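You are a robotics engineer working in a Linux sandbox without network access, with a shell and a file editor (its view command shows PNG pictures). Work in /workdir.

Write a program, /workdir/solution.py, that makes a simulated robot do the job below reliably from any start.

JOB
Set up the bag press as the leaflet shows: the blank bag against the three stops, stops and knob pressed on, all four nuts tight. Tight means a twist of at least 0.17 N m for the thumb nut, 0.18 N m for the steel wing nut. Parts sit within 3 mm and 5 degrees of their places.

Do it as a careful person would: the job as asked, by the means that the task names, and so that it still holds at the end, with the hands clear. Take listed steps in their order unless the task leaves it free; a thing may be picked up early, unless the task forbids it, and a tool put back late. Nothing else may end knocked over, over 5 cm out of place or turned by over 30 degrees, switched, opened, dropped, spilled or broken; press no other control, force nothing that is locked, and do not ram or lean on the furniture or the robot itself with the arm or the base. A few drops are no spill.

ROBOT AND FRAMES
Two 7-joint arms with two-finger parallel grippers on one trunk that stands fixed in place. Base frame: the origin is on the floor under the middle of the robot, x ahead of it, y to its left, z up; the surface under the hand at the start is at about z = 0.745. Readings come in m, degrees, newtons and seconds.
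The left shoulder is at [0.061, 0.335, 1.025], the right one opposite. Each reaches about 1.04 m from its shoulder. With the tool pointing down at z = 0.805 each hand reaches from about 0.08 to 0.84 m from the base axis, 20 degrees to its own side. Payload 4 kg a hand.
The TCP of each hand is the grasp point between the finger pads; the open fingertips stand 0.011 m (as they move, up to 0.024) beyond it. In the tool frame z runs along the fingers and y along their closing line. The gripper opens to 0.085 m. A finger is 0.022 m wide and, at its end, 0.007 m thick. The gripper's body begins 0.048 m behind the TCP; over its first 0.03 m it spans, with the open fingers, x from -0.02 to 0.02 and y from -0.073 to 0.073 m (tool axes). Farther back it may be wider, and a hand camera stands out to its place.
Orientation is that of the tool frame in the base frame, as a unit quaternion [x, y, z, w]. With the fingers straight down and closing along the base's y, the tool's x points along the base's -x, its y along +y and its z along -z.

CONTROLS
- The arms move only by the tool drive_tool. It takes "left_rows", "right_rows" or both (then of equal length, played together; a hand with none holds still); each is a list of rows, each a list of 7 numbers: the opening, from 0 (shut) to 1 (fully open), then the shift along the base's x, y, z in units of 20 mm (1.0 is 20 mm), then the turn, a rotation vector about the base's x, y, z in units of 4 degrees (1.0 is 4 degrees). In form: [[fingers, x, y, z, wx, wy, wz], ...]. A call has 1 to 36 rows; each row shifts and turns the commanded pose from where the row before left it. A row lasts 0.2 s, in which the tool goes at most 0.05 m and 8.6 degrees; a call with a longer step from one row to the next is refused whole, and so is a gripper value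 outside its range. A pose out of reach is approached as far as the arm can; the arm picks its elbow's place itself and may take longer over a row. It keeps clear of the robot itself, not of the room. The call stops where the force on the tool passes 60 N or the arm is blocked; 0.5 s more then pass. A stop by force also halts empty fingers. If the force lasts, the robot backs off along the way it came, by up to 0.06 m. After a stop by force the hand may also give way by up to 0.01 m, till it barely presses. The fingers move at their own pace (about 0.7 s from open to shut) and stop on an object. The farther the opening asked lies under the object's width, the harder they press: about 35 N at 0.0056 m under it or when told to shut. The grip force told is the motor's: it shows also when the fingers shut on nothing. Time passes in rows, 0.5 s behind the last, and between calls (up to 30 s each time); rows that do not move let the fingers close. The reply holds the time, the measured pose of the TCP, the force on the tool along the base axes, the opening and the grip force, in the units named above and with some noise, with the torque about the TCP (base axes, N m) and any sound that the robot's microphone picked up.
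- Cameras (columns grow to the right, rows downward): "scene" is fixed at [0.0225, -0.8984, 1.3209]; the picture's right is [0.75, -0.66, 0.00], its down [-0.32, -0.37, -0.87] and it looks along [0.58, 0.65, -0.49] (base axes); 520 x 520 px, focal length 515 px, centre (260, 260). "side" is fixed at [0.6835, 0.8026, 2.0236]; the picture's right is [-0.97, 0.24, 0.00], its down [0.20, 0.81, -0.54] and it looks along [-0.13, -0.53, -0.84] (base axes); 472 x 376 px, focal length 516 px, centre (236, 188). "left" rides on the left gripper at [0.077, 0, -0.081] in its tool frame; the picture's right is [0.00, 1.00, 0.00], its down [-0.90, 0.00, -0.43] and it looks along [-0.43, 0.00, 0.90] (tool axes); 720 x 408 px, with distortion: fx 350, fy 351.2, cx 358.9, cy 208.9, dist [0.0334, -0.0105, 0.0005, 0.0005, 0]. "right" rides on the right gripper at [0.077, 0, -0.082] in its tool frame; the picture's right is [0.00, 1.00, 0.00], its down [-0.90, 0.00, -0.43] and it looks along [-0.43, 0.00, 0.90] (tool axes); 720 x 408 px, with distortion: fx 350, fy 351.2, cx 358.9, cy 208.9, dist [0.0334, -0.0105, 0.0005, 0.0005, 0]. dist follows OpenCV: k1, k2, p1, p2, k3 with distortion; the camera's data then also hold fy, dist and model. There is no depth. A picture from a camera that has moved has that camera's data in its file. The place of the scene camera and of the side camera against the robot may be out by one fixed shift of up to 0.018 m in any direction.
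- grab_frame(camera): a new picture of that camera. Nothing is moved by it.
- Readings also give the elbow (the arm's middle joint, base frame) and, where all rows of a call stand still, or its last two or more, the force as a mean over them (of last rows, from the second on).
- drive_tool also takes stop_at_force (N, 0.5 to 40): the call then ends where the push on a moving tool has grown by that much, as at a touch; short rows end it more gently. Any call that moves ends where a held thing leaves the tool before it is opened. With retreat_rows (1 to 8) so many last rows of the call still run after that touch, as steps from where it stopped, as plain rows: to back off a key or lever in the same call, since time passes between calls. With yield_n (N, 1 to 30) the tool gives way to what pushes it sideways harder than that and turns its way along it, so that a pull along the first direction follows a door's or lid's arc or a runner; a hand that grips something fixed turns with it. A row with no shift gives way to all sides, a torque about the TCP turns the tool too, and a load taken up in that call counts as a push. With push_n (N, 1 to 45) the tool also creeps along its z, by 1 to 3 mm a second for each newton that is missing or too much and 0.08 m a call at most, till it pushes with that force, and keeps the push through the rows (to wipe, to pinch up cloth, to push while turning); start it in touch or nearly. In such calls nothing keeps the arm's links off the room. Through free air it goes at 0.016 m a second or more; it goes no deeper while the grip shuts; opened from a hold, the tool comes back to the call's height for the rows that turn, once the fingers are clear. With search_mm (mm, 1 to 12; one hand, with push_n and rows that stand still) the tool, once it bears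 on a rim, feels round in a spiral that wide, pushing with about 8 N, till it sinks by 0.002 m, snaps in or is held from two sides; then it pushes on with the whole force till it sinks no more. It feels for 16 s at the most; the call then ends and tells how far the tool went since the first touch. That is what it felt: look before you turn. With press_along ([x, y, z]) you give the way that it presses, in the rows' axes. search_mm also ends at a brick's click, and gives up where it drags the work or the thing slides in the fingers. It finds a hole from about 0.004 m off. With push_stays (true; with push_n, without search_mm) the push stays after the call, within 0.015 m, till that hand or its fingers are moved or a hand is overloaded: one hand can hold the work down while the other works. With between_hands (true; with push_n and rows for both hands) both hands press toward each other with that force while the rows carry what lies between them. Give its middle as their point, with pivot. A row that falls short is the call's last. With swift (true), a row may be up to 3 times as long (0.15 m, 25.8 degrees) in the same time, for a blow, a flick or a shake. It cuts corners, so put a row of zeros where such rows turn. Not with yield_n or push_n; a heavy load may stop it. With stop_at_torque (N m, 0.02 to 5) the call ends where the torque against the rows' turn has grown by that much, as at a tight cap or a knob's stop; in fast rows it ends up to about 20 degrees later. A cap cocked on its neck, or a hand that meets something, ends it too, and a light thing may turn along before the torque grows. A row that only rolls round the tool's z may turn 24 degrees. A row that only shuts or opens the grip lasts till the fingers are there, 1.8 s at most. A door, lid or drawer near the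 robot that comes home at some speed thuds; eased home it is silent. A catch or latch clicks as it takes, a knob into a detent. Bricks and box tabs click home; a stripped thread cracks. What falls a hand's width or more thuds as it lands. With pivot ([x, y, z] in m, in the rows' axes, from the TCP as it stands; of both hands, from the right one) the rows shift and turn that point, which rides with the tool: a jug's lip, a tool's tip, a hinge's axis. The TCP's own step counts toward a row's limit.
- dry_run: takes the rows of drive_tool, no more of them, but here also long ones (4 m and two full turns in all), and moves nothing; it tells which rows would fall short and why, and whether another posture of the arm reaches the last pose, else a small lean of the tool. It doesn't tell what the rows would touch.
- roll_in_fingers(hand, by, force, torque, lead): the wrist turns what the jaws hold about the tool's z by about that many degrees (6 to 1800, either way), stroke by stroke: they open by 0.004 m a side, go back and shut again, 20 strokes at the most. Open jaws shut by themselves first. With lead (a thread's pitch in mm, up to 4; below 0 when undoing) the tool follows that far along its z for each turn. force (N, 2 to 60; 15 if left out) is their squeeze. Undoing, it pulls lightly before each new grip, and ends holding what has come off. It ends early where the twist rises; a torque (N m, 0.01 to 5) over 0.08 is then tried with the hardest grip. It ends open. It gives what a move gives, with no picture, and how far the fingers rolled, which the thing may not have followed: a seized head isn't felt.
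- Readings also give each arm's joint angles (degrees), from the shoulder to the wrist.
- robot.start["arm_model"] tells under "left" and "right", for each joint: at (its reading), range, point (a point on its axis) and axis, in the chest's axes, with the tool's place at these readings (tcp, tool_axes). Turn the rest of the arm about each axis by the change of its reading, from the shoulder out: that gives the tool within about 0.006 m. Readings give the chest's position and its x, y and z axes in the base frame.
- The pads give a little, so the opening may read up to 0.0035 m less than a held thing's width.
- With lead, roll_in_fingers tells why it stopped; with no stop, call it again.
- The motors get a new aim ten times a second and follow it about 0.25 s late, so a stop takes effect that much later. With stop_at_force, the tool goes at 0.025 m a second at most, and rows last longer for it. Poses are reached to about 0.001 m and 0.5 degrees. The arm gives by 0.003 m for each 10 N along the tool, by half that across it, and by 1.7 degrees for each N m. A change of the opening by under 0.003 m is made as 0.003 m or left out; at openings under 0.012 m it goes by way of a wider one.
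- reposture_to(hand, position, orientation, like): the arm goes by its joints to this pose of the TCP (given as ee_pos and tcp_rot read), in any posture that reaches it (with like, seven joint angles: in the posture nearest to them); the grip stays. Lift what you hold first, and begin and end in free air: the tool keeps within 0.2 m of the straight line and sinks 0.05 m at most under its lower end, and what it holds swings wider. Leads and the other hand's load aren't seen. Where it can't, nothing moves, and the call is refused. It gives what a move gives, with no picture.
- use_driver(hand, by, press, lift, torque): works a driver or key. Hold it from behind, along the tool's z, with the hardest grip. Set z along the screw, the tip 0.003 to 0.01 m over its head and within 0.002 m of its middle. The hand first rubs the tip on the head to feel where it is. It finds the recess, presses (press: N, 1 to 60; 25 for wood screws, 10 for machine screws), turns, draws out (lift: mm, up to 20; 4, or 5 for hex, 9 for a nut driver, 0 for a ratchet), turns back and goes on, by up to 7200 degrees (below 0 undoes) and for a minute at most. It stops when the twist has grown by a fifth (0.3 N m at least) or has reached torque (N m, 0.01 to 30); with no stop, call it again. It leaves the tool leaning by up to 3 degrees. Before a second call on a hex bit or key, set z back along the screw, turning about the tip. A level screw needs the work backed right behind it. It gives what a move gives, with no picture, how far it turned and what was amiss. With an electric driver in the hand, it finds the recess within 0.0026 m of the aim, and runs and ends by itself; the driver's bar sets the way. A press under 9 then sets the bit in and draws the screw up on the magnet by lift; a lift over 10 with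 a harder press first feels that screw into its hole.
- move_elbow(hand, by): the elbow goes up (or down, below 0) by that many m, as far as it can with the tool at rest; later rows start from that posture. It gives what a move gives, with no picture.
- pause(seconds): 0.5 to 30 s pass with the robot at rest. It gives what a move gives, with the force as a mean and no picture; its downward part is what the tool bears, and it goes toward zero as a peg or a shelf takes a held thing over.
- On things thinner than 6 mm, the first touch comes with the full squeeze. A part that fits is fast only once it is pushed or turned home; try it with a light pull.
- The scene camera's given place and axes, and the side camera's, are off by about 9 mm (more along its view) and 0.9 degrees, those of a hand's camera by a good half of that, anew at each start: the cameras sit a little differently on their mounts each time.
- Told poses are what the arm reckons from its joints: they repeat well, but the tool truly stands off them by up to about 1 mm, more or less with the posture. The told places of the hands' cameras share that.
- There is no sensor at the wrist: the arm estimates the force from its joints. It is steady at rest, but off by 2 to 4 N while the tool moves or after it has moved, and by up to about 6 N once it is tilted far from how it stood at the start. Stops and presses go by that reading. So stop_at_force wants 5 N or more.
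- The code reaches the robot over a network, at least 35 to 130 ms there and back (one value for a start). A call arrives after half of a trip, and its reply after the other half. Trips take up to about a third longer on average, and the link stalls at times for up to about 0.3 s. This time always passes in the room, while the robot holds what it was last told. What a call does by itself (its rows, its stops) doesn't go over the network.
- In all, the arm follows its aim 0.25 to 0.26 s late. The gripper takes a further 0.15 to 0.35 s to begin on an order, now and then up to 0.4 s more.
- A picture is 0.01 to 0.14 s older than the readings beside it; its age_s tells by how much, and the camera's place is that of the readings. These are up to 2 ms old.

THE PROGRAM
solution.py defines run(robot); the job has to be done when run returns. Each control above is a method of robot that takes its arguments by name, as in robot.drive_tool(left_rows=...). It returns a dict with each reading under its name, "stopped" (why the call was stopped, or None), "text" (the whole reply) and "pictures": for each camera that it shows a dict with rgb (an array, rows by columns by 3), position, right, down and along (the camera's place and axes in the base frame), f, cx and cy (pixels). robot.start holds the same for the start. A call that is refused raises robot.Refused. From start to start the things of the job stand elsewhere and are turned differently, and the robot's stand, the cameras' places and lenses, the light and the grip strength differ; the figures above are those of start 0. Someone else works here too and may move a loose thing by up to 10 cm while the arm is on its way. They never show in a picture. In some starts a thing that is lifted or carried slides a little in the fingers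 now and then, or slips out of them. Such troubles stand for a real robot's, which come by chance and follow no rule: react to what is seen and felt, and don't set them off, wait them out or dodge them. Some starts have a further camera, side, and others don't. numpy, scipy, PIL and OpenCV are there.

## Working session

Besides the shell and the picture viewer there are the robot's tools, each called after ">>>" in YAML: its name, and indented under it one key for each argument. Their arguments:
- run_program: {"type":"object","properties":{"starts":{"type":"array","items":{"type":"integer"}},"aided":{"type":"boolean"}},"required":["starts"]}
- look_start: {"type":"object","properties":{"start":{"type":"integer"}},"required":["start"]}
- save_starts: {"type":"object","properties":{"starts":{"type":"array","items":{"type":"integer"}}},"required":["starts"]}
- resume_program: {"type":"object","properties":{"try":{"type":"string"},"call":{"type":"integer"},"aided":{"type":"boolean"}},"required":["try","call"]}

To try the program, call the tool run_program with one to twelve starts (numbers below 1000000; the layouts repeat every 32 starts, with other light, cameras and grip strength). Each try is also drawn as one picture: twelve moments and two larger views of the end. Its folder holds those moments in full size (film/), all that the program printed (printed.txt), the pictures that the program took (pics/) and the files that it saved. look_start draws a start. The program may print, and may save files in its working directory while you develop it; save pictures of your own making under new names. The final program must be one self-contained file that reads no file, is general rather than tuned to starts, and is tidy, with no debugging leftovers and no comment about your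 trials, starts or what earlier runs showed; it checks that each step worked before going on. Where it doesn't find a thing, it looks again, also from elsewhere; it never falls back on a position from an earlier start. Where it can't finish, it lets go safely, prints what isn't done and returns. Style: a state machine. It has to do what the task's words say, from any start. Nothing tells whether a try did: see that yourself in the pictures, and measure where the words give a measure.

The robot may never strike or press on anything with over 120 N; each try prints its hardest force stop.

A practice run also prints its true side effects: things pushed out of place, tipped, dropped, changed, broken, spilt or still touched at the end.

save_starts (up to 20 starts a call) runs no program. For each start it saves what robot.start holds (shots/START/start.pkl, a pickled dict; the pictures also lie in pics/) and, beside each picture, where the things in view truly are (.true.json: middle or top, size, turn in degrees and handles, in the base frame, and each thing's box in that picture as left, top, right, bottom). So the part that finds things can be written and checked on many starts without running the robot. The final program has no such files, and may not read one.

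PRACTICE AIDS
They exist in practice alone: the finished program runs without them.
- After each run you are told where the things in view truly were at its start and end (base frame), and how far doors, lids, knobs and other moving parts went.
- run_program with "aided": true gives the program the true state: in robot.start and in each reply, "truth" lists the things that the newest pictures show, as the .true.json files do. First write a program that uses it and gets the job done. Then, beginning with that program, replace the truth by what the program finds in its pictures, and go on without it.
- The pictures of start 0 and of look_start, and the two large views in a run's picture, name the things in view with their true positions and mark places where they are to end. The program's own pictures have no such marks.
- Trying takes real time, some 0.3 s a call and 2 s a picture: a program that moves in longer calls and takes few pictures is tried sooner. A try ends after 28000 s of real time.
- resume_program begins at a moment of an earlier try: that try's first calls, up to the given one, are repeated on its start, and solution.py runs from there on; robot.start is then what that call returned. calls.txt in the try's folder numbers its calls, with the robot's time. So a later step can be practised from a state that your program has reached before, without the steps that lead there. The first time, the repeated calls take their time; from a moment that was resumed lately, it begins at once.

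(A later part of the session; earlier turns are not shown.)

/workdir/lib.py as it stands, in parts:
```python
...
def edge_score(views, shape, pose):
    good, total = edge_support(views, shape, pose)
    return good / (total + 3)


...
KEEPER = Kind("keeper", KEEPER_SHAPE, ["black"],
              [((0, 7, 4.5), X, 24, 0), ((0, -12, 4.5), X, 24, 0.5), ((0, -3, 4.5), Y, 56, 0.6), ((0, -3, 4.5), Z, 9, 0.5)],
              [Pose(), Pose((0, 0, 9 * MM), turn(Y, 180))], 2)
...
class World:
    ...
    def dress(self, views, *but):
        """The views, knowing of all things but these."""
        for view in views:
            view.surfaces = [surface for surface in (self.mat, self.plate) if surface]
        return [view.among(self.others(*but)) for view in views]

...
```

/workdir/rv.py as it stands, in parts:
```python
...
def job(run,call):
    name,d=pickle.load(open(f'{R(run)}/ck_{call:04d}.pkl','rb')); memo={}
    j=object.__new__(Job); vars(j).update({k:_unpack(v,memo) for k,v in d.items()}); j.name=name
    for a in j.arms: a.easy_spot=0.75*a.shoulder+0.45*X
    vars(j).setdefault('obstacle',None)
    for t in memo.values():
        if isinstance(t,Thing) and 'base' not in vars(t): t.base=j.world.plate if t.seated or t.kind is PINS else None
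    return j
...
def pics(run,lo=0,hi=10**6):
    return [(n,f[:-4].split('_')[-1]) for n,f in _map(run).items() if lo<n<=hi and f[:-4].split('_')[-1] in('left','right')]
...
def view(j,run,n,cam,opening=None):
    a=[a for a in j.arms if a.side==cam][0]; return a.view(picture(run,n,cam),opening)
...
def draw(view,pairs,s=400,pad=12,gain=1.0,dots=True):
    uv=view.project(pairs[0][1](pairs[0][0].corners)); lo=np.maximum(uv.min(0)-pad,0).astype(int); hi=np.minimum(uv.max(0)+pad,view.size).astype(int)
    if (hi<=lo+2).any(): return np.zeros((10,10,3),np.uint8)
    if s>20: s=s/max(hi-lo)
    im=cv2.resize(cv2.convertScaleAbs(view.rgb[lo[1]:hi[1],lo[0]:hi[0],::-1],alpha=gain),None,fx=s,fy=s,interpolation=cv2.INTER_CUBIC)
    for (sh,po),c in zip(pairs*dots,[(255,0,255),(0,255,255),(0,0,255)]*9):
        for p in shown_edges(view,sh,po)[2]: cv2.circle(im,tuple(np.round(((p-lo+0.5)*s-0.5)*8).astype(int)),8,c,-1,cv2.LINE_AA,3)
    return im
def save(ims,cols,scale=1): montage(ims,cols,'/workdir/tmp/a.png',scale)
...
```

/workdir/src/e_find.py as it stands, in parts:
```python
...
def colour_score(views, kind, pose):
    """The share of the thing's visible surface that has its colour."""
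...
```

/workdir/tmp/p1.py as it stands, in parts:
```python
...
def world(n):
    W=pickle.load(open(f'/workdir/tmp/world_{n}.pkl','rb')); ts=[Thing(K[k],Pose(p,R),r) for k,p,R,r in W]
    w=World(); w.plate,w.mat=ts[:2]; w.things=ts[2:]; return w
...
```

```bash
cd /workdir && cat src/b_things.py; cat rv.py; cat tmp/d1.py
```

```text
# ---------------------------------------------------------------- kinds of things

ROUND = [placed(yaw=yaw) for yaw in range(0, 360, 15)]
TWO_WAYS = [Pose(), placed(yaw=180)]


class Kind:
    """A kind of thing: its shape, its pieces' colours, and the motions that leave it the same.

    A pinch is a way to grip it: the middle between the pads, the closing line, the width (mm) and a cost.
    The fingers may take it askew by one of its skews; it then swings square to them as it is lifted.
    """

    def __init__(self, name, shape, tones, pinches=(), same=(Pose(),), count=1, skews=(0,)):
        self.name, self.shape, self.pinches, self.same, self.count, self.skews = name, shape, pinches, same, count, skews
        self.tone = tones[0]
        self.spots = [(tone, *self._face_spots(piece))
                      for tone, piece in zip(itertools.chain(tones, itertools.repeat(tones[-1])), shape.pieces) if tone]

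    def _face_spots(self, piece):
        """Points spread over a piece's bare faces, with their normals."""
        hull, random = ConvexHull(piece), np.random.default_rng(0)
        a, b, c = piece[hull.simplices].transpose(1, 0, 2)
        area = np.linalg.norm(np.cross(b - a, c - a), axis=1)
        face = random.choice(len(area), int(np.clip(area.sum() / (8 * MM) ** 2, 6, 80)), p=area / area.sum())
        points = np.einsum("nk,nkd->nd", random.dirichlet((1, 1, 1), len(face)), piece[hull.simplices[face]])
        normals = hull.equations[face, :3]
        bare = ~self.shape.contains(points + 0.2 * MM * normals)
        for centre, _, radius in self.shape.marks:
            bare &= np.linalg.norm(points - centre, axis=1) > radius + MM
        return points[bare], normals[bare]

    def lying(self, downs, apart):
        """It on the level z = 0 with its middle over the origin, once for each distinct one of its own directions down."""
        found = []
        for down in downs:
            if all(angle_between(same.R @ down, -pose.R[2]) > apart for same in self.same for pose in found):
                R = Rotation.align_vectors([-Z], [down])[0].as_matrix()
                found.append(Pose(np.r_[-(R @ self.shape.centre)[:2], -(self.shape.corners @ R[2]).min()], R))
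        return found

    def restings(self):
        """The ways in which it stays lying on a level surface; upright comes first."""
        low, high = self.shape.corners.min(0), self.shape.corners.max(0)
        inside = low + (high - low) * np.random.default_rng(0).random((4000, 3))
        corners = self.shape.corners - inside[self.shape.contains(inside)].mean(0)
        downs = []
        for *down, height in sorted(np.unique(ConvexHull(corners).equations.round(6), axis=0), key=lambda plane: plane[2]):
            foot = self.lying([np.array(down)], 0)[0].R @ corners[corners @ down + height > -0.05 * MM].T
            if ConvexHull(foot[:2].T, qhull_options="QJ").equations[:, 2].max() < 0.03 * height:
                downs.append(np.array(down))
        return self.lying(downs, 9)

    def holds(self):
        return Grasps(self, False)

    def takes(self):
        return Grasps(self, True) if any(self.skews) else self.holds

    def leanings(self):
        """All the other ways in which it may lie when something props it up."""
        return self.lying(unit(np.random.default_rng(0).normal(size=(300, 3))), 24)


class Grasps:
    """All poses of the tool, in a thing's frame, at which the fingers hold one of its pinches, or else take it."""

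    def __init__(self, kind, taking):
        found = []
        for middle, axis, width, cost in kind.pinches:
            across, middle = Z if axis[2] == 0 else np.cross(axis, X), np.array(middle) * MM
            for side, angle, depth in itertools.product((1, -1), range(0, 360, 5), (0, 2.5, 5, 8, 11)):
                along = turn(axis, angle) @ -across
                tool = Pose(middle + (depth * MM - fingertip(width * MM)) * along, np.c_[np.cross(side * axis, along), side * axis, along])
                if box_gaps(tool.inv(kind.shape.points[::2]), hand_boxes((width + 4) * MM)).min() > 1.2 * MM:
                    for skew in kind.skews:
                        pose = tool.turned(turn(tool.R[:, 0], skew * taking), middle)
                        found.append((pose.p, pose.R, (width + abs(skew * taking) / 3) * MM, cost + 1.2 * ((depth - 9) / 9) ** 2 + abs(skew) / 6))
        self.p, self.R, self.width, self.cost = map(np.array, zip(*found))

    def __getitem__(self, index):
        return Pose(self.p[index], self.R[index])

    def at(self, poses):
        """The tool's places and rotations, by grasp and by pose of the thing."""
        p, R = np.array([pose.p for pose in poses]), np.array([pose.R for pose in poses])
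        return p + np.einsum("sij,gj->gsi", R, self.p), R @ self.R[:, None]


class Thing:
    def __init__(self, kind, pose, rating=0.0):
        self.kind, self.shape, self.pose, self.rating = kind, kind.shape, pose, rating
        self.base = self.in_hand = None
        self.evidence, self.troubles = 0.0, 0

    @property
    def place(self):
        return self.pose(self.shape.centre)

    @property
    def telling_line(self):
        """The line of sight that shows how it lies: the two ends of a stop differ only by a hole, and the bag is thin."""
        return self.pose.R[:, 2] if self.kind in (STOP, BAG) else Z


PLATE = Kind("plate", PLATE_SHAPE, ["green", "wood"])
PINS = Kind("plate's pins", PINS_SHAPE, [None])
MAT = Kind("mat", MAT_SHAPE, ["plain"])
LEAFLET = Kind("leaflet", LEAFLET_SHAPE, ["plain"])
EASEL = Kind("leaflet's easel", EASEL_SHAPE, [None])
HOLDER = Kind("holder", HOLDER_SHAPE, ["wood"])
BAG_STAND = Kind("bag's stand", BAG_STAND_SHAPE, ["wood"])
STOP = Kind("stop", STOP_SHAPE, ["yellow"], [((0, 0, 10), X, 18, 0)], ROUND, 3)
REST = Kind("rest", REST_SHAPE, ["white"], [((0, 0, 13), X, 32, 0), ((0, 0, 13), Y, 16, 0.2), ((0, 0, 11), Z, 22, 0.5)], count=2)
BLOCK = Kind("hinge block", BLOCK_SHAPE, ["blue"],
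             [((0, 6, 12), X, 24, 0), ((0, -2.5, 12), Y, 56, 0.6), ((0, 7, 10.5), Z, 21, 0.5)], count=2)
BAR = Kind("hinge bar", BAR_SHAPE, ["plain"], [((0, 8, 14), Y, 16, 0), ((0, 8, 11), Z, 22, 0.5)], skews=(0, -6, 6, -12, 12, -16, 16))
KEEPER = Kind("keeper", KEEPER_SHAPE, ["black"],
              [((0, 7, 4.5), X, 24, 0), ((0, -12, 4.5), X, 24, 0.5), ((0, -3, 4.5), Y, 56, 0.6), ((0, -3, 4.5), Z, 9, 0.5)],
              [Pose(), Pose((0, 0, 9 * MM), turn(Y, 180))], 2)
THUMB_NUT = Kind("thumb nut", THUMB_NUT_SHAPE, ["yellow"], [((0, 0, 10.6), X, 23.4, 0)], ROUND, 2)
BAG = Kind("bag", BAG_SHAPE, ["plain"], [((x, 47, 0.5), Z, 4, abs(x) / 150) for x in (-80, -40, 0, 40)], skews=(0, -4, 4, -8, 8))
SCREEN = Kind("screen", SCREEN_SHAPE, ["wood"] * 4 + ["green", None],
              [((-90, 0, 12), X, 20, 0), ((90, 0, 12), X, 20, 0), ((0, 85, 12), Y, 20, 0.3)])
JAW = Kind("jaw", JAW_SHAPE, ["red"],
           [((0, -2, 4.2), X, 24, 0), ((0, 3, -0.5), X, 24, 1.5), ((0, -6, 4.2), Y, 40, 0.6), ((0, -10, 4.2), Z, 8.3, 0.5)], count=2)
WING_NUT = Kind("wing nut", WING_NUT_SHAPE, ["steel"], [((0, 0, 8), Y, 15, 0), ((0, 0, 17), X, 39.4, 1)], TWO_WAYS, 2)
KNOB = Kind("knob", KNOB_SHAPE, ["black"], [((0, 0, 19), X, 24, 0)], ROUND)
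SQUEEGEE = Kind("squeegee", SQUEEGEE_SHAPE, ["wood", "orange"],
                [((0, 0, 55), Y, 17.2, 0), ((40, 0, 50), Y, 17.2, 0.7), ((25, 0, 32.8), Z, 65.6, 0.5)], TWO_WAYS)
SMALL_KINDS = [STOP, REST, BLOCK, KEEPER, THUMB_NUT, JAW, WING_NUT, KNOB]
LOOSE_KINDS = [BAG, SCREEN, SQUEEGEE, HOLDER, BAR] + SMALL_KINDS


def lookalikes(tone):
    return [kind for kind in SMALL_KINDS if kind.tone == tone or {kind.tone, tone} == {"white", "steel"}]
"""reload a dev run: job at a checkpoint, views at calls"""
import sys,os,glob,json,pickle,re
import lib; from lib import *
from dev import montage
_KINDS={k.name:k for k in list(vars(lib).values()) if isinstance(k,Kind)}
_CLS={c.__name__:c for c in (Pose,Thing,World,Arm,Step,Transfer)}
def _unpack(o,memo):
    if isinstance(o,tuple) and o and isinstance(o[0],str) and o[0]=='@kind': return _KINDS[o[1]]
    if isinstance(o,dict) and '@cls' in o:
        if id(o) not in memo:
            x=memo[id(o)]=object.__new__(_CLS[o['@cls']]); vars(x).update({k:_unpack(v,memo) for k,v in o.items() if k!='@cls'})
            if isinstance(x,Thing): x.shape=x.kind.shape
        return memo[id(o)]
    if isinstance(o,(list,tuple)): return type(o)(_unpack(v,memo) for v in o)
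    return o
def R(run): return run if '/' in run else '/workdir/runs/'+run
def job(run,call):
    name,d=pickle.load(open(f'{R(run)}/ck_{call:04d}.pkl','rb')); memo={}
    j=object.__new__(Job); vars(j).update({k:_unpack(v,memo) for k,v in d.items()}); j.name=name
    for a in j.arms: a.easy_spot=0.75*a.shoulder+0.45*X
    vars(j).setdefault('obstacle',None)
    for t in memo.values():
        if isinstance(t,Thing) and 'base' not in vars(t): t.base=j.world.plate if t.seated or t.kind is PINS else None
    return j
def cks(run): return [int(f[-8:-4]) for f in sorted(glob.glob(R(run)+'/ck_*.pkl'))]
import functools
@functools.cache
def _map(run):
    calls=[int(l.split()[0]) for l in open(R(run)+'/calls.txt') if 'grab_frame' in l]
    fs=sorted(glob.glob(R(run)+'/pics/*.png'),key=lambda f:int(os.path.basename(f).split('_')[0]))
    fs=[f for f in fs if not os.path.basename(f).startswith('000_')]
    return dict(zip(calls[len(calls)-len(fs):],fs))
def pics(run,lo=0,hi=10**6):
    return [(n,f[:-4].split('_')[-1]) for n,f in _map(run).items() if lo<n<=hi and f[:-4].split('_')[-1] in('left','right')]
def picture(run,n,cam):
    f=_map(run)[n][:-4]; p=json.load(open(f+'.json')); p['rgb']=cv2.imread(f+'.png')[:,:,::-1].copy(); return p
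def view(j,run,n,cam,opening=None):
    a=[a for a in j.arms if a.side==cam][0]; return a.view(picture(run,n,cam),opening)
def states(run):
    out=[]
    for l in open(R(run)+'/log.txt'):
        m=re.match(r'(\w+) (.*?) ?#(\d+) t(\d+) v(\d+)',l)
        if m: out.append((m[1],m[2],int(m[3])))
    return out
def draw(view,pairs,s=400,pad=12,gain=1.0,dots=True):
    uv=view.project(pairs[0][1](pairs[0][0].corners)); lo=np.maximum(uv.min(0)-pad,0).astype(int); hi=np.minimum(uv.max(0)+pad,view.size).astype(int)
    if (hi<=lo+2).any(): return np.zeros((10,10,3),np.uint8)
    if s>20: s=s/max(hi-lo)
    im=cv2.resize(cv2.convertScaleAbs(view.rgb[lo[1]:hi[1],lo[0]:hi[0],::-1],alpha=gain),None,fx=s,fy=s,interpolation=cv2.INTER_CUBIC)
    for (sh,po),c in zip(pairs*dots,[(255,0,255),(0,255,255),(0,0,255)]*9):
        for p in shown_edges(view,sh,po)[2]: cv2.circle(im,tuple(np.round(((p-lo+0.5)*s-0.5)*8).astype(int)),8,c,-1,cv2.LINE_AA,3)
    return im
def save(ims,cols,scale=1): montage(ims,cols,'/workdir/tmp/a.png',scale)
np.set_printoptions(precision=2,suppress=True,linewidth=200)
def tune(build,th,insts,passes=3,fixed=(),rng=(1.2,0.6,0.3)):
    """insts: (views,pose,slack,axes)"""
    th=dict(th)
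    for it in range(passes):
        sh=build(**th)
        insts=[(V,fit(V,sh,p,sl,(6,4,3,2,2) if it==0 else (3,2,2),ax),sl,ax) for V,p,sl,ax in insts]
        for k in th:
            if k in fixed: continue
            ds=np.linspace(-1,1,7)*rng[min(it,len(rng)-1)]; sc=[]
            for d in ds:
                s=build(**{**th,k:th[k]+d}); sc.append(sum(edge_score(V,s,p) for V,p,_,_ in insts))
            th[k]=round(th[k]+ds[np.argmax(sc)],2)
        print({k:float(v) for k,v in th.items()},round(max(sc)/len(insts),3))
    return build(**th),insts
def instances(runs,kindname,which=('carry','inspect','check')):
    out=[]
    for run in runs:
        S=states(run); C=cks(run)
        for i,(st,kind,n) in enumerate(S[:-1]):
            if kind!=kindname or st not in which or n>3000: continue
            if st=='carry':
                j=job(run,n); v=view(j,run,*pics(run,n)[0]); out.append(([v],v.hand@j.thing.in_hand,(1.5,.3,1.5,.3,1,.3),v.hand.R))
            elif st=='check':
                j=job(run,n); V=[view(j,run,*p,0.085) for p in pics(run,n,S[i+1][2])]
                if V: out.append((j.world.dress(V,j.thing),j.thing.pose,(3,3,2,.5,.5,3),np.eye(3)))
            elif S[i+1][0]=='plan':
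                c=[x for x in S[i:i+4] if x[0]=='carry']
                if c:
                    j=job(run,c[0][2]); V=[view(j,run,*p,0.085) for p in pics(run,n,S[i+1][2])]
                    out.append((j.world.dress(V,j.thing),j.thing.pose,(3,3,2,.5,.5,3),np.eye(3)))
    return out
"""drop simulation: d1.py run kinds..."""
from q4 import *
import sys
def at_step(run,kind):
    last=None
    for c in cks(run):
        j=job(run,c)
        if j.name=='choose' and j.steps and j.step.kind is kind: last=j; break
    return last
def simulate(j,thing,verbose=False):
    out=[]; j.thing=thing; j.step.stagings=0; j.obstacle=None; arm=j.arms[1]
    for n in range(7):
        t=j.next_transfer(j.favouring(arm,2 if n else 0.3))
        if verbose: lt(t)
        if not t: return out+['NONE']
        arm=t.arm; a,b=t.start@t.take,t.goal@t.hold
        out.append(f"{t.arm.side[0]}{'F' if t.final else 'R' if t.rough else 'S'}{t.cost:.0f}({np.linalg.norm(yaw_and_lean(a.R)[1]):.0f},{np.linalg.norm(yaw_and_lean(b.R)[1]):.0f})")
        if t.final: return out
        thing.pose=t.goal; j.step.stagings+=1
        if thing.kind is WING_NUT and 5<thing.pose.tilt<30: thing.pose=placed(*thing.pose.p[:2],MAT_LEVEL,thing.pose.yaw)
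    return out+['LOOP']
if __name__=='__main__':
  run=sys.argv[1]; rng=np.random.default_rng(int(sys.argv[2]))
  for kind in [k for k in LOOSE_KINDS if k.name.replace(' ','_') in sys.argv[3:]]:
    j=at_step(run,kind); w=j.world
    thing=w.loose(kind)[0]; home=thing.place
    for i,resting in enumerate(kind.restings):
      for rep in range(2):
        for _ in range(500):
            p=home+rng.uniform(0,1)*(j.goal.p-home)+rng.normal(0,.03,3); p[2]=w.ground(p[None],thing)[0]
            pose=placed(*p,rng.uniform(0,360))@resting
            if w.has_room(thing,pose): break
        else: print('no room'); continue
        thing.pose=pose; t=time.time(); pp=w.plate.pose.inv(p)*1000
        print(kind.name,i,np.round(resting.R[2],2),pp.round(),' '.join(simulate(j,thing)),f'{time.time()-t:.0f}s',flush=True)
```

```bash
cd /workdir && tail -40 runs/037_start266/log.txt | cut -c1-220; echo; grep -n "TROUBLE\|MISS\|STOPPED\|go failed" runs/037_start2{57,61,66,68,70,73}/log.txt | cut -c1-260
```

```text
   inspect bag ([-122.9 -41.0 42.4] [0.388 -0.108 0.815] -89.7 91.8 0.868)
choose bag #558 t1077 v79 right
inspect bag #558 t1077 v79 right
   inspect bag ([-46.1 -61.7 0.013] [0.342 -0.169 0.815] -89.5 95.0 0.944)
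choose bag #562 t1082 v80 right
inspect bag #562 t1082 v80 right
   inspect bag ([88.3 188.4 -42.5] [0.43 0.019 0.772] 89.7 0.575 1.01)
choose bag #566 t1088 v81 right
inspect bag #566 t1088 v81 right
   in place [-0.605 0.186 -0.105] [0.071 0.052 0.291] 0.161 0.831
   inspect bag ([-116.8 -38.5 42.5] [0.313 -0.019 0.815] -90.1 93.1 0.893)
choose bag #570 t1095 v83 right
inspect bag #570 t1095 v83 right
   inspect bag ([27.9 125.5 -0.168] [0.341 0.106 0.815] -89.9 91.8 1.016)
choose bag #574 t1100 v84 right
inspect bag #574 t1100 v84 right
   inspect bag ([112.5 -83.9 -42.3] [0.453 0.022 0.773] -89.6 179.5 1.03)
choose bag #578 t1107 v85 right
inspect bag #578 t1107 v85 right
   in place [-0.558 -0.143 -0.294] [0.164 -0.012 0.547] 0.138 0.793
   inspect bag ([-94.2 73.8 42.4] [0.36 0.096 0.815] -90.0 93.6 0.82)
choose bag #582 t1115 v87 right
inspect bag #582 t1115 v87 right
   inspect bag ([93.9 -73.7 -42.4] [0.453 0.022 0.773] -89.4 179.1 0.933)
choose bag #586 t1121 v88 right
inspect bag #586 t1121 v88 right
   in place [-1.761 0.365 0.013] [-0.211 0.235 -0.027] 0.145 0.793
   inspect bag ([-93.9 73.0 42.4] [0.36 0.095 0.815] -90.1 93.4 0.841)
choose bag #590 t1128 v90 right
inspect bag #590 t1128 v90 right
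   inspect bag ([93.9 -72.9 -42.3] [0.453 0.022 0.773] -89.3 179.0 0.923)
choose bag #594 t1133 v91 right
inspect bag #594 t1133 v91 right
   in place [-1.1 0 0.021] [-0.11 -0.072 0.428] 0.146 0.774
   inspect bag ([-93.9 73.2 42.6] [0.36 0.095 0.815] -90.2 93.8 0.835)
choose bag #598 t1140 v93 right
inspect bag #598 t1140 v93 right
   inspect bag ([94.0 -73.1 -42.6] [0.453 0.022 0.773] -89.4 179.1 0.936)
choose bag #602 t1145 v94 right
give_up bag #602 t1145 v94 right

runs/037_start257/log.txt:53:   TROUBLE it does not sit at its place
runs/037_start257/log.txt:189:   MISS [-1.295 4.1 -0.499] [0.407 -0.219 0.495] [-2.2 0 0.6] 
runs/037_start257/log.txt:192:   MISS [-1.803 4.2 -0.446] [0.264 -0.288 0.432] [-0.2 1 -1.1] 
runs/037_start257/log.txt:313:   MISS [1.029 -0.509 3.1] [-0.143 -0.161 -0.062] [-1.7 0.9 1.7] 
runs/037_start257/log.txt:417:   STOPPED stopped in row 1 (right hand): the held thing left the tool
runs/037_start257/log.txt:420:   STOPPED stopped in row 1 (right hand): the held thing left the tool
runs/037_start257/log.txt:491:   STOPPED stopped in row 1 (right hand): the held thing left the tool
runs/037_start257/log.txt:498:   MISS [-0.333 1.303 0.776] [-0.159 -0.326 2.9] [0.5 -1.4 -1.5] 
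runs/037_start257/log.txt:500:   MISS [-0.433 1.091 0.191] [-0.162 -0.162 2.8] [0.7 -0.8 -0.2] 
runs/037_start261/log.txt:286:   MISS [0.566 -0.309 3.5] [-0.334 -0.221 -0.266] [-0.9 -1.7 4.1] 
runs/037_start261/log.txt:291:   MISS [-0.116 0.061 3.6] [-0.27 0.064 -0.177] [0.7 -0.4 4.9] 
runs/037_start261/log.txt:300:   MISS [0.13 -0.4 3.6] [-0.35 -0.175 -0.088] [-1.5 -1.2 4.1] 
runs/037_start261/log.txt:305:   MISS [-0.595 -0.386 3.6] [0.064 -0.141 -0.311] [-2.4 -0.3 3.2] 
runs/037_start261/log.txt:308:   go failed False None [-0.083 0.099 0.146]
runs/037_start261/log.txt:371:   STOPPED stopped in row 1 (right hand): the force on the tool passed its limit at 60 N (the readings are from after the stop)
runs/037_start261/log.txt:426:   STOPPED stopped in row 1 (right hand): the held thing left the tool
runs/037_start261/log.txt:454:   STOPPED stopped in row 1 (right hand): the force on the tool passed its limit at 60 N (the readings are from after the stop)
runs/037_start261/log.txt:504:   STOPPED stopped in row 1 (right hand): the held thing left the tool
runs/037_start261/log.txt:507:   STOPPED stopped in row 1 (right hand): the held thing left the tool
runs/037_start261/log.txt:552:   MISS [-2.2 -2.5 1] [0.162 0.001 0] [-2.4 -1.9 -1.9] stops so far: 2, the hardest at 60 N
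runs/037_start266/log.txt:113:   TROUBLE it does not go down
runs/037_start266/log.txt:116:   MISS [-0.087 -1.564 4.3] [0.428 0.255 -0.268] [-2.7 -2.5 7.0] 
runs/037_start266/log.txt:162:   go failed False None [0.051 0.001 -0.006]
runs/037_start266/log.txt:164:   go failed False None [0.247 0.474 -0.262]
runs/037_start266/log.txt:166:   go failed False None [0.248 0.475 -0.262]
runs/037_start266/log.txt:168:   TROUBLE the arm found no way
runs/037_start266/log.txt:345:   STOPPED stopped in row 4 (left hand): the held thing left the tool
runs/037_start266/log.txt:350:   TROUBLE it does not lie flat on the plate
runs/037_start268/log.txt:46:   MISS [1.81 0.055 4.3] [-0.266 -0.169 0.186] [-0.4 -1 2.2] 
runs/037_start268/log.txt:535:   STOPPED stopped in row 1 (right hand): the held thing left the tool
runs/037_start270/log.txt:133:   STOPPED stopped in row 15 (right hand): the held thing left the tool
runs/037_start270/log.txt:134:   go failed True stopped in row 15 (right hand): the held thing left the tool [-0.021 0.034 -0.02]
runs/037_start270/log.txt:135:   TROUBLE it slipped out of the fingers
runs/037_start270/log.txt:147:   STOPPED stopped in row 15 (right hand): the held thing left the tool
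runs/037_start270/log.txt:148:   go failed True stopped in row 15 (right hand): the held thing left the tool [-0.025 0.199 -0.053]
runs/037_start270/log.txt:149:   TROUBLE it slipped out of the fingers
runs/037_start270/log.txt:157:   TROUBLE it is not where it was seen
runs/037_start270/log.txt:294:   TROUBLE it does not sit at its place
runs/037_start270/log.txt:561:   MISS [1.243 -0.384 3.0] [-0.241 -0.119 -0.098] [-1.9 0.1 -0.2] 
runs/037_start273/log.txt:58:   TROUBLE it is not home
runs/037_start273/log.txt:421:   STOPPED stopped in row 1 (left hand): the held thing left the tool
runs/037_start273/log.txt:504:   STOPPED stopped in row 1 (right hand): the held thing left the tool
```

```bash
cd /workdir && sed -n 330,362p runs/037_start266/log.txt | cut -c1-240; echo ......; sed -n 280,380p runs/037_start270/log.txt | cut -c1-200; echo ....; sed -n 362,375p runs/037_start261/log.txt | cut -c1-200; sed -n 445,460p runs/037_start261/log.txt | cut -c1-200
```

```text
   stroke 2.5 [-0.173 -0.119 -0.467] [0.1 -0.5 -1.3] [22.4]
   stroke 1.656 [0.027 -0.019 0.921] [-0.5 -1.1 3.0] [22.4]
   stroke 0.767 [-0.373 -0.319 0.81] [-1.9 -0.7 0.1] [22.9 22.4 23.7 23.9 23.7]
check thumb nut #522 t1002 v71 right
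   move_elbow 0.05
   in place [0.933 -0.67 1.513] [0.372 -0.225 -0.17] 0.85 0.887
choose bag #527 t1008 v72 right
inspect bag #527 t1008 v72 right
   inspect bag ([0.039 2.6 -1.571] [0.705 0.341 0.816] -89.8 93.2 1.031)
plan bag #532 t1022 v73 left
   transfer left final 0.027 w 4.0 pick [0.701 0.34 0.879] -89.8 [0.134 -3.2 0] put [0.492 -0.002 0.894] -89.9 [-0 -0 0]
grasp bag #532 t1022 v73 left
   move_elbow 0.018
   pregrasp [0.191 0 -0] [0 0 -0.196] (58.1 123.7) 0.459
   gripped 0.001 0.004 [0.37 -0.365 0.551]
   STOPPED stopped in row 4 (left hand): the held thing left the tool
carry bag #539 t1038 v74 left
lay_bag bag #540 t1042 v74 left
align_bag bag #544 t1054 v74 left
   bag [-0.539 -20.6 -0.001] -0.17 0.473
   TROUBLE it does not lie flat on the plate
recover bag #548 t1059 v75 left
choose bag #548 t1059 v75 left
inspect bag #548 t1059 v75 left
   move_elbow 0.014
   in place [-1.574 0.075 -0.089] [0.061 0.592 0.132] 0.143 0.821
   inspect bag ([-33.8 -65.2 0.007] [0.51 -0.067 0.773] -179.9 179.5 0.673)
choose bag #554 t1070 v77 right
inspect bag #554 t1070 v77 right
   in place [-1.829 -0.493 -0.057] [0.028 0.37 -0.014] 0.071 0.754
   inspect bag ([-122.9 -41.0 42.4] [0.388 -0.108 0.815] -89.7 91.8 0.868)
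choose bag #558 t1077 v79 right
inspect bag #558 t1077 v79 right
......
plan keeper #328 t610 v57 right
   transfer right final 3.5 w 24.0 pick [0.681 -0.183 0.782] 116.2 [13.5 6.6 -0] put [0.766 -0.049 0.821] -0.111 [-0.029 -15.0 0]
grasp keeper #328 t610 v57 right
   pregrasp [-0.208 -0.142 -0] [0 0 -0.117] (132.3 165.5) 0.785
   gripped 0.024 0.024 [-0.082 -0.006 -0.353]
carry keeper #334 t619 v58 right
   held ([0.227 -0.008 -0] [-0 0.011 0]) ([0.51 0.002 -0.489] [-0.001 1.042 0.005]) (0.731 0.765)
   base [3.2 0.015 0] 0.966
seat keeper #336 t624 v60 right
   seat [0.196 -0.044 18.6] [0.03 -0.071 -0.117] [0.7 1.9 -0.2] stopped in row 8 (right hand): the force on the to
   seat [-0.704 0.656 -0.041] [-0.311 0.057 -0.162] [0.3 2.0 -1.3] stopped in row 2 (right hand): it sank and bears a
fasten keeper #342 t637 v60 right
check keeper #342 t637 v60 right
   in place [-1.119 -0.274 -2.2] [-0.1 -0.051 1.064] 0.448 0.187
   TROUBLE it does not sit at its place
recover keeper #346 t639 v61 right
choose keeper #346 t639 v61 right
track_plate keeper #346 t639 v61 right
   plate [-0.111 -0.062 0] -0.033 (0.983)
choose keeper #350 t646 v61 right
search_nearby keeper #350 t646 v61 right
      plate's pins [-6.5 17.8 20.1] -90.1 0 0
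      leaflet's easel [39.1 281.4 112.8] -90.1 0.071 0
      bag's stand [-331.9 159.3 -7.5] -90.2 0 0
      bag [-332.1 155.9 43.2] -90.2 93.3 0.771
      screen [-328.2 -78.3 -4.6] 1.126 0.529 0.74
      squeegee [309.0 151.9 15.5] -90.8 1.351 0.704
      holder [309.0 151.3 -10.1] -90.0 0.44 1.134
      jaw [351.6 -16.4 -13.9] -90.1 13.8 1.238
      knob [469.2 -134.7 -6.0] -1.413 1.614 1.144
      jaw [413.6 -16.4 -13.9] -90.5 12.8 1.215
      thumb nut [272.5 -88.3 -11.8] 144.4 4.6 1.251
      wing nut [411.9 -78.5 -8.3] 90.1 1.285 1.133
      wing nut [337.7 -78.6 -8.7] 90.1 0.666 1.163
      thumb nut [190.2 -47.7 -10.0] 1.17 0 0.986
      stop [-135.0 1.3 9.0] -90.1 0 1.11
      stop [-122.0 -68.2 9.0] -90.1 0 1.036
      stop [122.0 -68.2 9.0] -90.1 0 1.098
      rest [-83.0 -95.2 11.0] -90.1 0 1.032
      rest [83.0 -95.2 11.0] -90.1 0 1.197
      hinge block [-118.0 119.2 10.5] -90.1 0 1.274
      hinge block [118.0 119.2 10.5] -90.1 0 1.227
      hinge bar [0 93.0 22.0] -90.1 0 0.941
      keeper [-118.0 119.1 25.5] -90.1 0 1.048
   plate [0.647 0.069 0.772] -90.1 hunches ()
choose keeper #358 t660 v61 right
search keeper #358 t660 v61 right
      plate's pins [-6.5 17.8 20.1] -90.1 0 0
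      leaflet's easel [39.1 281.4 112.8] -90.1 0.071 0
      bag's stand [-331.9 159.3 -7.5] -90.2 0 0
      bag [-332.1 155.9 43.2] -90.2 93.3 0.771
      screen [-328.2 -78.3 -4.6] 1.126 0.529 0.74
      squeegee [309.0 151.9 15.5] -90.8 1.351 0.704
      holder [309.0 151.3 -10.1] -90.0 0.44 1.134
      jaw [351.6 -16.4 -13.9] -90.1 13.8 1.238
      knob [469.2 -134.7 -6.0] -1.413 1.614 1.144
      jaw [413.6 -16.4 -13.9] -90.5 12.8 1.215
      thumb nut [272.5 -88.3 -11.8] 144.4 4.6 1.251
      wing nut [411.9 -78.5 -8.3] 90.1 1.285 1.133
      wing nut [337.7 -78.6 -8.7] 90.1 0.666 1.163
      thumb nut [190.2 -47.7 -10.0] 1.17 0 0.986
      stop [-135.0 1.3 9.0] -90.1 0 1.11
      stop [-122.0 -68.2 9.0] -90.1 0 1.036
      stop [122.0 -68.2 9.0] -90.1 0 1.098
      rest [-83.0 -95.2 11.0] -90.1 0 1.032
      rest [83.0 -95.2 11.0] -90.1 0 1.197
      hinge block [-118.0 119.2 10.5] -90.1 0 1.274
      hinge block [118.0 119.2 10.5] -90.1 0 1.227
      hinge bar [0 93.0 22.0] -90.1 0 0.941
      keeper [-118.0 119.1 25.5] -90.1 0 1.048
   plate [0.647 0.069 0.772] -90.1 hunches ((0.551 black [91.5 -216.2]) (0.472 black [28.5 -216.4]) (0.294 black [141.6 143.9]) (0.277 black [244.5 -205.3]) (0.502 black [-243.9 146.0]) (0.208 black [
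choose keeper #392 t704 v61 right
follow_hunch keeper #392 t704 v61 right
   hunch [0.431 -0.022 0.753] None
choose keeper #396 t727 v61 right
follow_hunch keeper #396 t727 v61 right
   hunch [0.794 0.313 0.762] None
choose keeper #401 t736 v61 left
follow_hunch keeper #401 t736 v61 left
   hunch [0.431 0.041 0.753] None
choose keeper #405 t741 v61 left
follow_hunch keeper #405 t741 v61 left
   hunch [0.506 0.014 0.78] None
choose keeper #409 t744 v61 left
follow_hunch keeper #409 t744 v61 left
   hunch [0.791 -0.073 0.78] None
choose keeper #414 t757 v61 right
follow_hunch keeper #414 t757 v61 right
   hunch [0.506 0.125 0.78] None
choose keeper #419 t768 v61 left
follow_hunch keeper #419 t768 v61 left
   hunch [0.441 -0.175 0.753] None
choose keeper #424 t779 v61 right
follow_hunch keeper #424 t779 v61 right
   hunch [0.741 0.214 0.78] None
choose keeper #429 t792 v61 left
follow_hunch keeper #429 t792 v61 left
   hunch [0.812 0.32 0.762] None
choose keeper #433 t797 v61 left
follow_hunch keeper #433 t797 v61 left
   hunch [0.827 0.541 0.753] None
....
   in place [-1.057 -1.722 0.516] [-0.361 -0.106 -0.149] 0.781 0.912
choose wing nut #595 t1090 v84 right
inspect wing nut #595 t1090 v84 right
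   move_elbow 0.034
   inspect wing nut ([-1.999 -1.284 0.314] [0.483 -0.415 0.761] 40.7 90.0 0.985)
plan wing nut #600 t1100 v85 right
   transfer right STAGE 5.6 w 38.1 pick [0.475 -0.406 0.777] 130.7 [-4.5 -3.9 0] put [0.479 -0.414 0.775] 100.7 [58.9 11.2 -0]
grasp wing nut #600 t1100 v85 right
   pregrasp [-0.091 -0.014 -0] [-0 -0 0.198] (98.5 160.3) 0.604
   STOPPED stopped in row 1 (right hand): the force on the tool passed its limit at 60 N (the readings are from after the stop)
   gripped 0.038 0.038 [-0.017 -0.124 2.2]
carry wing nut #606 t1113 v86 right
   move_elbow 0.032
   held ([-1.33 -0.001 -0] [-0 0.001 0]) ([0.264 0 -1.892] [0 -1.02 0.002]) (0.576 0.604)
   set down [0.034 0.183 -0.103] None
choose wing nut #728 t1364 v94 right
inspect wing nut #728 t1364 v94 right
   move_elbow 0.03
   inspect wing nut ([-0.052 0.177 0.102] [0.472 -0.326 0.761] -121.8 90.0 0.936)
plan wing nut #733 t1370 v95 right
   transfer right STAGE 6.0 w 38.1 pick [0.461 -0.319 0.777] 148.2 [-3.2 -5.1 0] put [0.466 -0.328 0.775] 118.2 [52.9 28.3 -0]
grasp wing nut #733 t1370 v95 right
   pregrasp [-0.721 -1.177 0] [-0 -0 0.017] (90.8 160.3) 0.556
   STOPPED stopped in row 1 (right hand): the force on the tool passed its limit at 60 N (the readings are from after the stop)
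   gripped 0.038 0.038 [0.626 -0.625 1.709]
carry wing nut #739 t1381 v96 right
   move_elbow 0.021
   held ([-1.531 -0.005 -0.001] [0 0.001 0]) ([-0.757 -0.029 -0.896] [-0 0.053 0.002]) (0.506 0.533)
set_down wing nut #742 t1385 v97 right
   set down [0.134 -0.557 0.105] None
```

View /workdir/runs/037_start266/film.png

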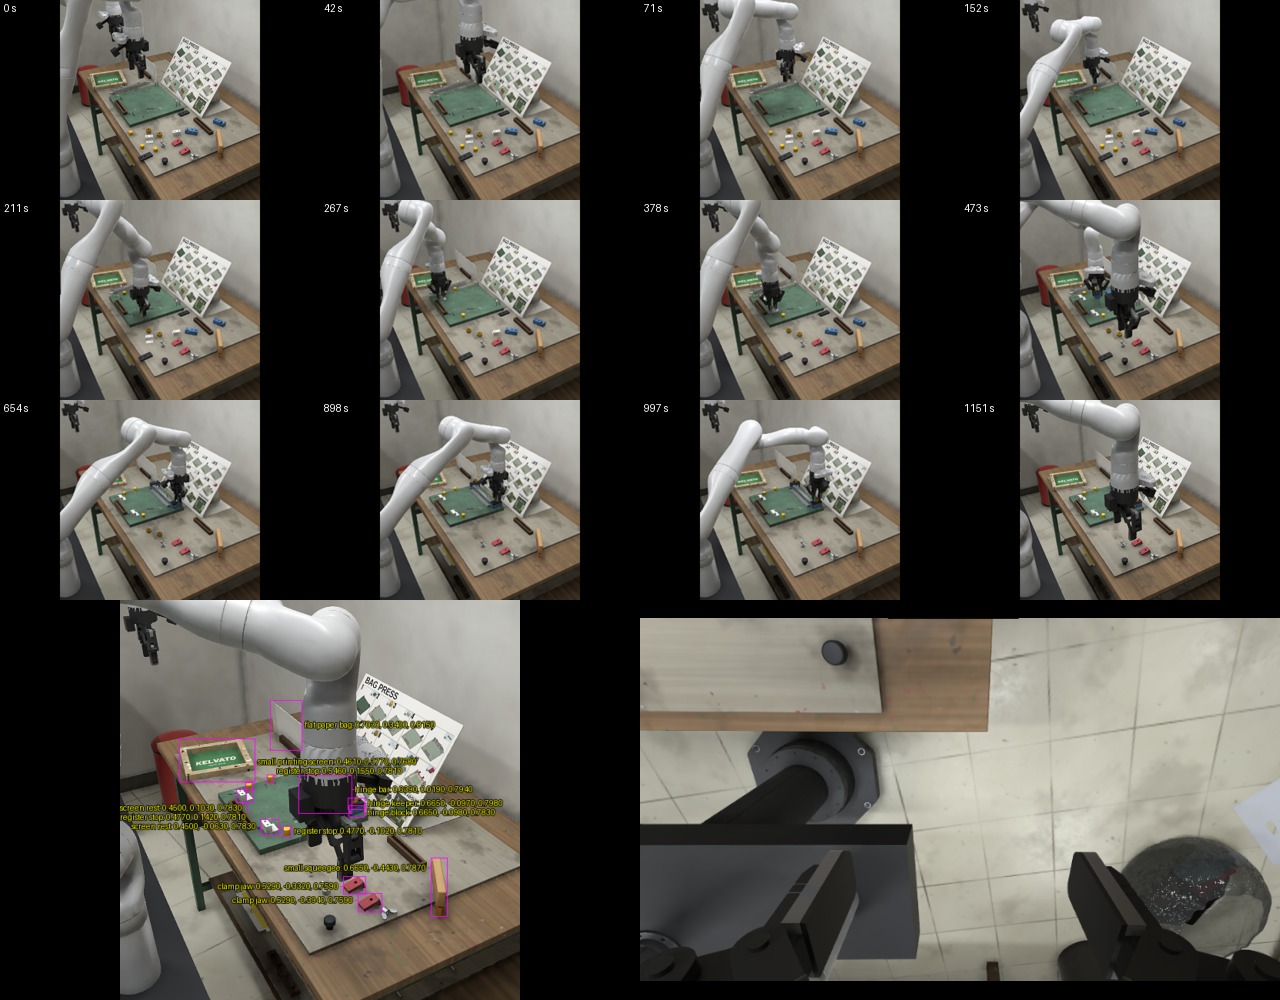

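```bash
cd /workdir && cat > tmp/k1.py <<'E'
from rv import *
run='037_start270'; j=job(run,342)
P=pics(run,342,346); print(P)
V=j.world.dress([view(j,run,*p,0.085) for p in P],j.thing)
ims=[]
for v in V:
    ims+= [draw(v,[(j.thing.shape,j.goal)],400,40,1.0,False),draw(v,[(j.thing.shape,j.goal)],400,40)]
    print(edge_score([v],j.thing.shape,j.goal),colour_score([v],KEEPER,j.goal), v.grey)
save(ims,4)
E
./py tmp/k1.py; cat src/e_find.py
```

```text
[(344, 'right'), (346, 'right')]
0.5355429634446702 0.3168627450980392 [1.07 1.03 0.9 ]
0.24643864806612029 0.13254901960784313 [1.07 1.03 0.9 ]


# ---------------------------------------------------------------- finding large things by their outlines

def edge_field(views, chart):
    """The slope field over the chart, averaged over the views."""
    total, count = np.zeros(chart.shape, np.complex64), np.zeros(chart.shape, np.float32)
    fine = Chart(chart.low, chart.high, chart.z, chart.cell / 2)
    for view in views:
        pixels, covered = fine.pixels(view)
        field = slope_field(view.sample(pixels), covered)
        real, imaginary, weight = (cv2.GaussianBlur(a.astype(np.float32), (0, 0), 1)[::2, ::2] for a in (field.real, field.imag, covered))
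        total += real + 1j * imaginary
        count += weight
    return total / (count + 0.3)


def outline_candidates(views, shape, resting, height, area, yaws, count):
    """Poses within the area at which the shape's edges at this height coincide with edges in the pictures."""
    points, tangents = resting(shape.points), shape.tangents @ resting.R.T
    rim = (np.abs(points[:, 2] - height) < 2.5 * MM) & (np.abs(tangents[:, 2]) < 0.2) & ~shape.smooth
    points, tangents = (a[rim, 0] + 1j * a[rim, 1] for a in (points, tangents))
    lengthwise = (tangents ** 2 * np.mean(tangents ** 2).conj()).real >= 0
    weights = np.where(lengthwise, lengthwise.sum(), (~lengthwise).sum()) ** -0.8
    border = int(np.abs(points).max() / area.cell) + 2
    chart = Chart(area.low - border * area.cell, area.high + border * area.cell, area.z + height, area.cell)
    size = [fft.next_fast_len(n) for n in chart.shape]
    spectrum = fft.fft2(edge_field(views, chart), size)
    best, best_yaw = np.zeros(area.shape, np.float32), np.zeros(area.shape)
    for yaw in yaws:
        spin = np.exp(1j * np.radians(yaw))
        cells = points * spin / chart.cell
        template = np.zeros(size, np.complex64)
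        np.add.at(template, (np.round(cells.real).astype(int), np.round(cells.imag).astype(int)), weights * (tangents * spin) ** 2)
        match = fft.ifft2(spectrum * fft.fft2(template).conj()).real[border:border + area.shape[0], border:border + area.shape[1]]
        best_yaw[match > best] = yaw
        best = np.maximum(best, match)
    return [placed(*area.grid[row, column], best_yaw[row, column]) @ resting for row, column in peaks(best, 3, 0)[:count]]


def level_shifts(reach, step):
    steps = np.linspace(-reach, reach, 2 * round(reach / step) + 1)
    return np.stack(np.meshgrid(steps, steps, 0), -1).reshape(-1, 3)


def slid_onto_edges(views, shapes, pose, reach):
    """The pose, slid level to where the shapes' edges are best borne out; parallel edges mislead a plain fit."""
    shifts = level_shifts(reach, max(0.6 * MM, reach / 22))
    merit = -0.04 * np.linalg.norm(shifts, axis=1) / reach
    for shape in shapes:
        good, total = 0.0, 10.0
        for view in views:
            index, points, _, normals = shown_edges(view, shape, pose)
            for few in (slice(first, first + 100) for first in range(0, len(index), 100)):
                slopes = view.sample(view.project(points[few] + shifts[:, None]), view.slopes()) @ (1, 1j)
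                good += np.maximum(-(slopes * (normals[few] @ (-1j, 1)) ** 2).real, 0) @ shape.weights[index[few]]
            total += shape.weights[index].sum()
        merit += good / total
    return pose.shifted(shifts[merit.argmax()])


def centred_on_pins(views, pins, pose):
    """The pose, slid onto these pins, and how well they show: by their tops if those shine, else by their outlines."""
    shifts, shines = level_shifts(2.4 * MM, 0.15 * MM), []
    for view, piece in itertools.product(views, pins.pieces):
        rim = piece[piece[:, 2] == piece[:, 2].max()]
        if view.sees(pose(rim)).all():
            rings = [pose(rim + by * unit(rim - rim.mean(0))) + shifts[:, None] for by in (-0.3 * MM, 0.8 * MM)]
            inner, outer = (np.log(view.sample(view.project(ring)).mean(2) + 20) for ring in rings)
            shines.append(np.tanh((inner - outer) / 0.25).mean(1))
    shine = np.mean(shines or [[0]], 0)
    if shine.max() > 0.7:
        return pose.shifted(shifts[shine.argmax()]), shine.max()
    fits = [fit(views, pins, pose.shifted(shift), (1, 1, 0.02, 0.01, 0.01, 0.01), (2, 2)) for shift in level_shifts(1.5 * MM, 1.5 * MM)]
    return max(((pose, edge_score(views, pins, pose)) for pose in fits), key=lambda pair: pair[1])


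def colour_peak(views, tone, chart, size):
    """The middle of the square of this size that shows most of the colour."""
    total, count = np.zeros(chart.shape, np.float32), np.full(chart.shape, 1e-3, np.float32)
    for view in views:
        pixels, covered = chart.pixels(view)
        total += view.sample(pixels, view.likeness(tone)) * covered
        count += covered
    share = cv2.blur(total / count, (round(size / chart.cell),) * 2, borderType=cv2.BORDER_CONSTANT)
    return chart.grid[np.unravel_index(share.argmax(), share.shape)]


def peaks(image, apart, least):
    """(row, column) of the local maxima, the highest first."""
    found = np.argwhere((image == cv2.dilate(image, np.ones((2 * apart + 1,) * 2, np.uint8))) & (image > least))
    return found[np.argsort(-image[tuple(found.T)])]


# ---------------------------------------------------------------- rating a supposed thing

def facing(view, shape, pose, points, normals):
    """Which of the shape's surface points the view shows well."""
    eye = pose.inv(view.pose.p)
    shown = (unit(eye - points) * normals).sum(1) > 0.3
    shown[shown] = view.sees(pose(points[shown])) & ~shape.hides(points[shown], eye)
    return shown


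def colour_score(views, kind, pose):
    """The share of the thing's visible surface that has its colour."""
    likeness = [np.zeros(1)]
    for view in views:
        for tone, points, normals in kind.spots:
            shown = facing(view, kind.shape, pose, points, normals)
            if shown.any():
                likeness.append(view.sample(view.project(pose(points[shown]))[None], view.likeness(tone))[0])
    return np.concatenate(likeness).mean() / 255


def hole_score(views, shape, pose):
    """From 1 where the holes that should show do so, to -1 where they don't."""
    votes = []
    for view in views:
        for centre, normal, radius in shape.marks:
            if facing(view, shape, pose, centre[None], normal[None])[0]:
                u = unit(np.cross(normal, (0.6, 0.7, 0.4)))
                ring = np.array([turn(normal, a) @ u for a in range(0, 360, 45)]) * radius
                inner, outer = view.sample(view.project(pose(centre + [0.45 * ring, 1.55 * ring]))).sum(2) + 30
                votes.append(2 * ramp(np.median(outer) / inner.mean(), 1.05, 1.35) - 1)
    return sum(votes) / (len(votes) + 1)


def sighting(views, kind, pose):
    """A supposed thing, rated by how well the pictures bear it out: about 1 where it truly is."""
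    good, total = edge_support(views, kind.shape, pose)
    thing = Thing(kind, pose, good / (total + 3) + 0.4 * colour_score(views, kind, pose) + 0.15 * hole_score(views, kind.shape, pose))
    thing.evidence = good
    return thing


# ---------------------------------------------------------------- finding small things by their colour

def colour_patches(views, chart, tones):
    """Places where a patch of a small part's colour, size and crispness shows: (tone, place), the clearest first."""
    blur = lambda image, size: cv2.GaussianBlur(image, (0, 0), size / chart.cell)
    total, count = np.zeros((len(tones) + 1,) + chart.shape, np.float32), np.full(chart.shape, 1e-3, np.float32)
    for view in views:
        pixels, covered = chart.pixels(view)
        slope = slope_field(view.sample(pixels), covered)
        crispness = blur(np.abs(slope), 9 * MM) - np.hypot(blur(slope.real, 9 * MM), blur(slope.imag, 9 * MM))
        weight = blur(covered.astype(np.float32), 5 * MM) ** 4 * covered * (0.25 / np.linalg.norm(chart.grid - view.pose.p, axis=2)) ** 4
        total += np.array([crispness] + [view.sample(pixels, view.likeness(tone)) / np.float32(255) for tone in tones]) * weight
        count += weight
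    crispness, *likenesses = total / count
    found = []
    for tone, likeness in zip(tones, likenesses):
        strength = (blur(likeness, 7 * MM) - blur(likeness, 25 * MM)) * ramp(crispness, 0.05, 0.25)
        found += [(strength[row, column], tone, chart.grid[row, column])
                  for row, column in peaks(strength, round(0.012 / chart.cell), 0.07)]
    return [(tone, place) for _, tone, place in sorted(found, key=lambda patch: -patch[0])]


def nearest_views(views, place, count):
    """The nearest few views that show the place and its surroundings."""
    around = place + box(-15, 15, -15, 15, 0, 10) * MM
    showing = ([view for view in views if view.sees(around).mean() > 0.8]
               or [view for view in views if view.sees((around + place) / 2).mean() > 0.6])
    return sorted(showing, key=lambda view: np.linalg.norm(view.pose.p - place))[:count]


def clearest_views(views, shape, pose, count):
    """The few views that show most of the shape from nearest."""
    points = pose(shape.points[::max(1, len(shape.points) // 60)])
    shares = np.array([view.sees(points).mean() for view in views])
    merits = shares / [np.linalg.norm(view.pose.p - pose(shape.centre)) for view in views]
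    return [views[i] for i in np.argsort(-merits)[:count] if shares[i] > 0.15]


def silhouette_guesses(views, kind, place, restings):
    """For each way of resting, the turns and places at which the thing best covers its colour in the first view."""
    view = views[0]
    middle = view.project(place)
    half = int(view.focal[0] * (kind.shape.radius + 4 * MM) / ((place - view.pose.p) @ view.pose.R[:, 2]) * 1.2)
    roam = max(8, half // 2)
    origin = np.round(middle).astype(int) - half
    likeness = (view.likeness(kind.tone) / np.float32(255) - 0.4) * view.open_area
    likeness = cv2.getRectSubPix(likeness, (2 * (half + roam) + 1,) * 2, tuple(origin + half + 0.0))
    guesses = []
    for resting in restings:
        period = 360 // sum(angle_between(same.R @ resting.R[2], resting.R[2]) < 1 for same in kind.same)
        tries = []
        for yaw in range(0, period, 15):
            pose = placed(*place[:2], 0, yaw) @ resting
            mask = view.silhouette(kind.shape, pose, origin, 2 * half + 1)
            _, cover, _, corner = cv2.minMaxLoc(cv2.matchTemplate(likeness, mask, cv2.TM_CCORR))
            centre = pose(kind.shape.centre)
            moved = view.on_level(view.project(centre) + corner - roam, centre[2])[0]
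            tries.append((cover, pose.shifted(moved - centre)))
        covers = np.array([cover for cover, _ in tries])
        local = np.flatnonzero((covers >= np.roll(covers, 1)) & (covers >= np.roll(covers, -1)))
        guesses += [tries[i] for i in sorted(local, key=lambda i: -covers[i])[:4]]
    return sorted(guesses, key=lambda guess: -guess[0])
```

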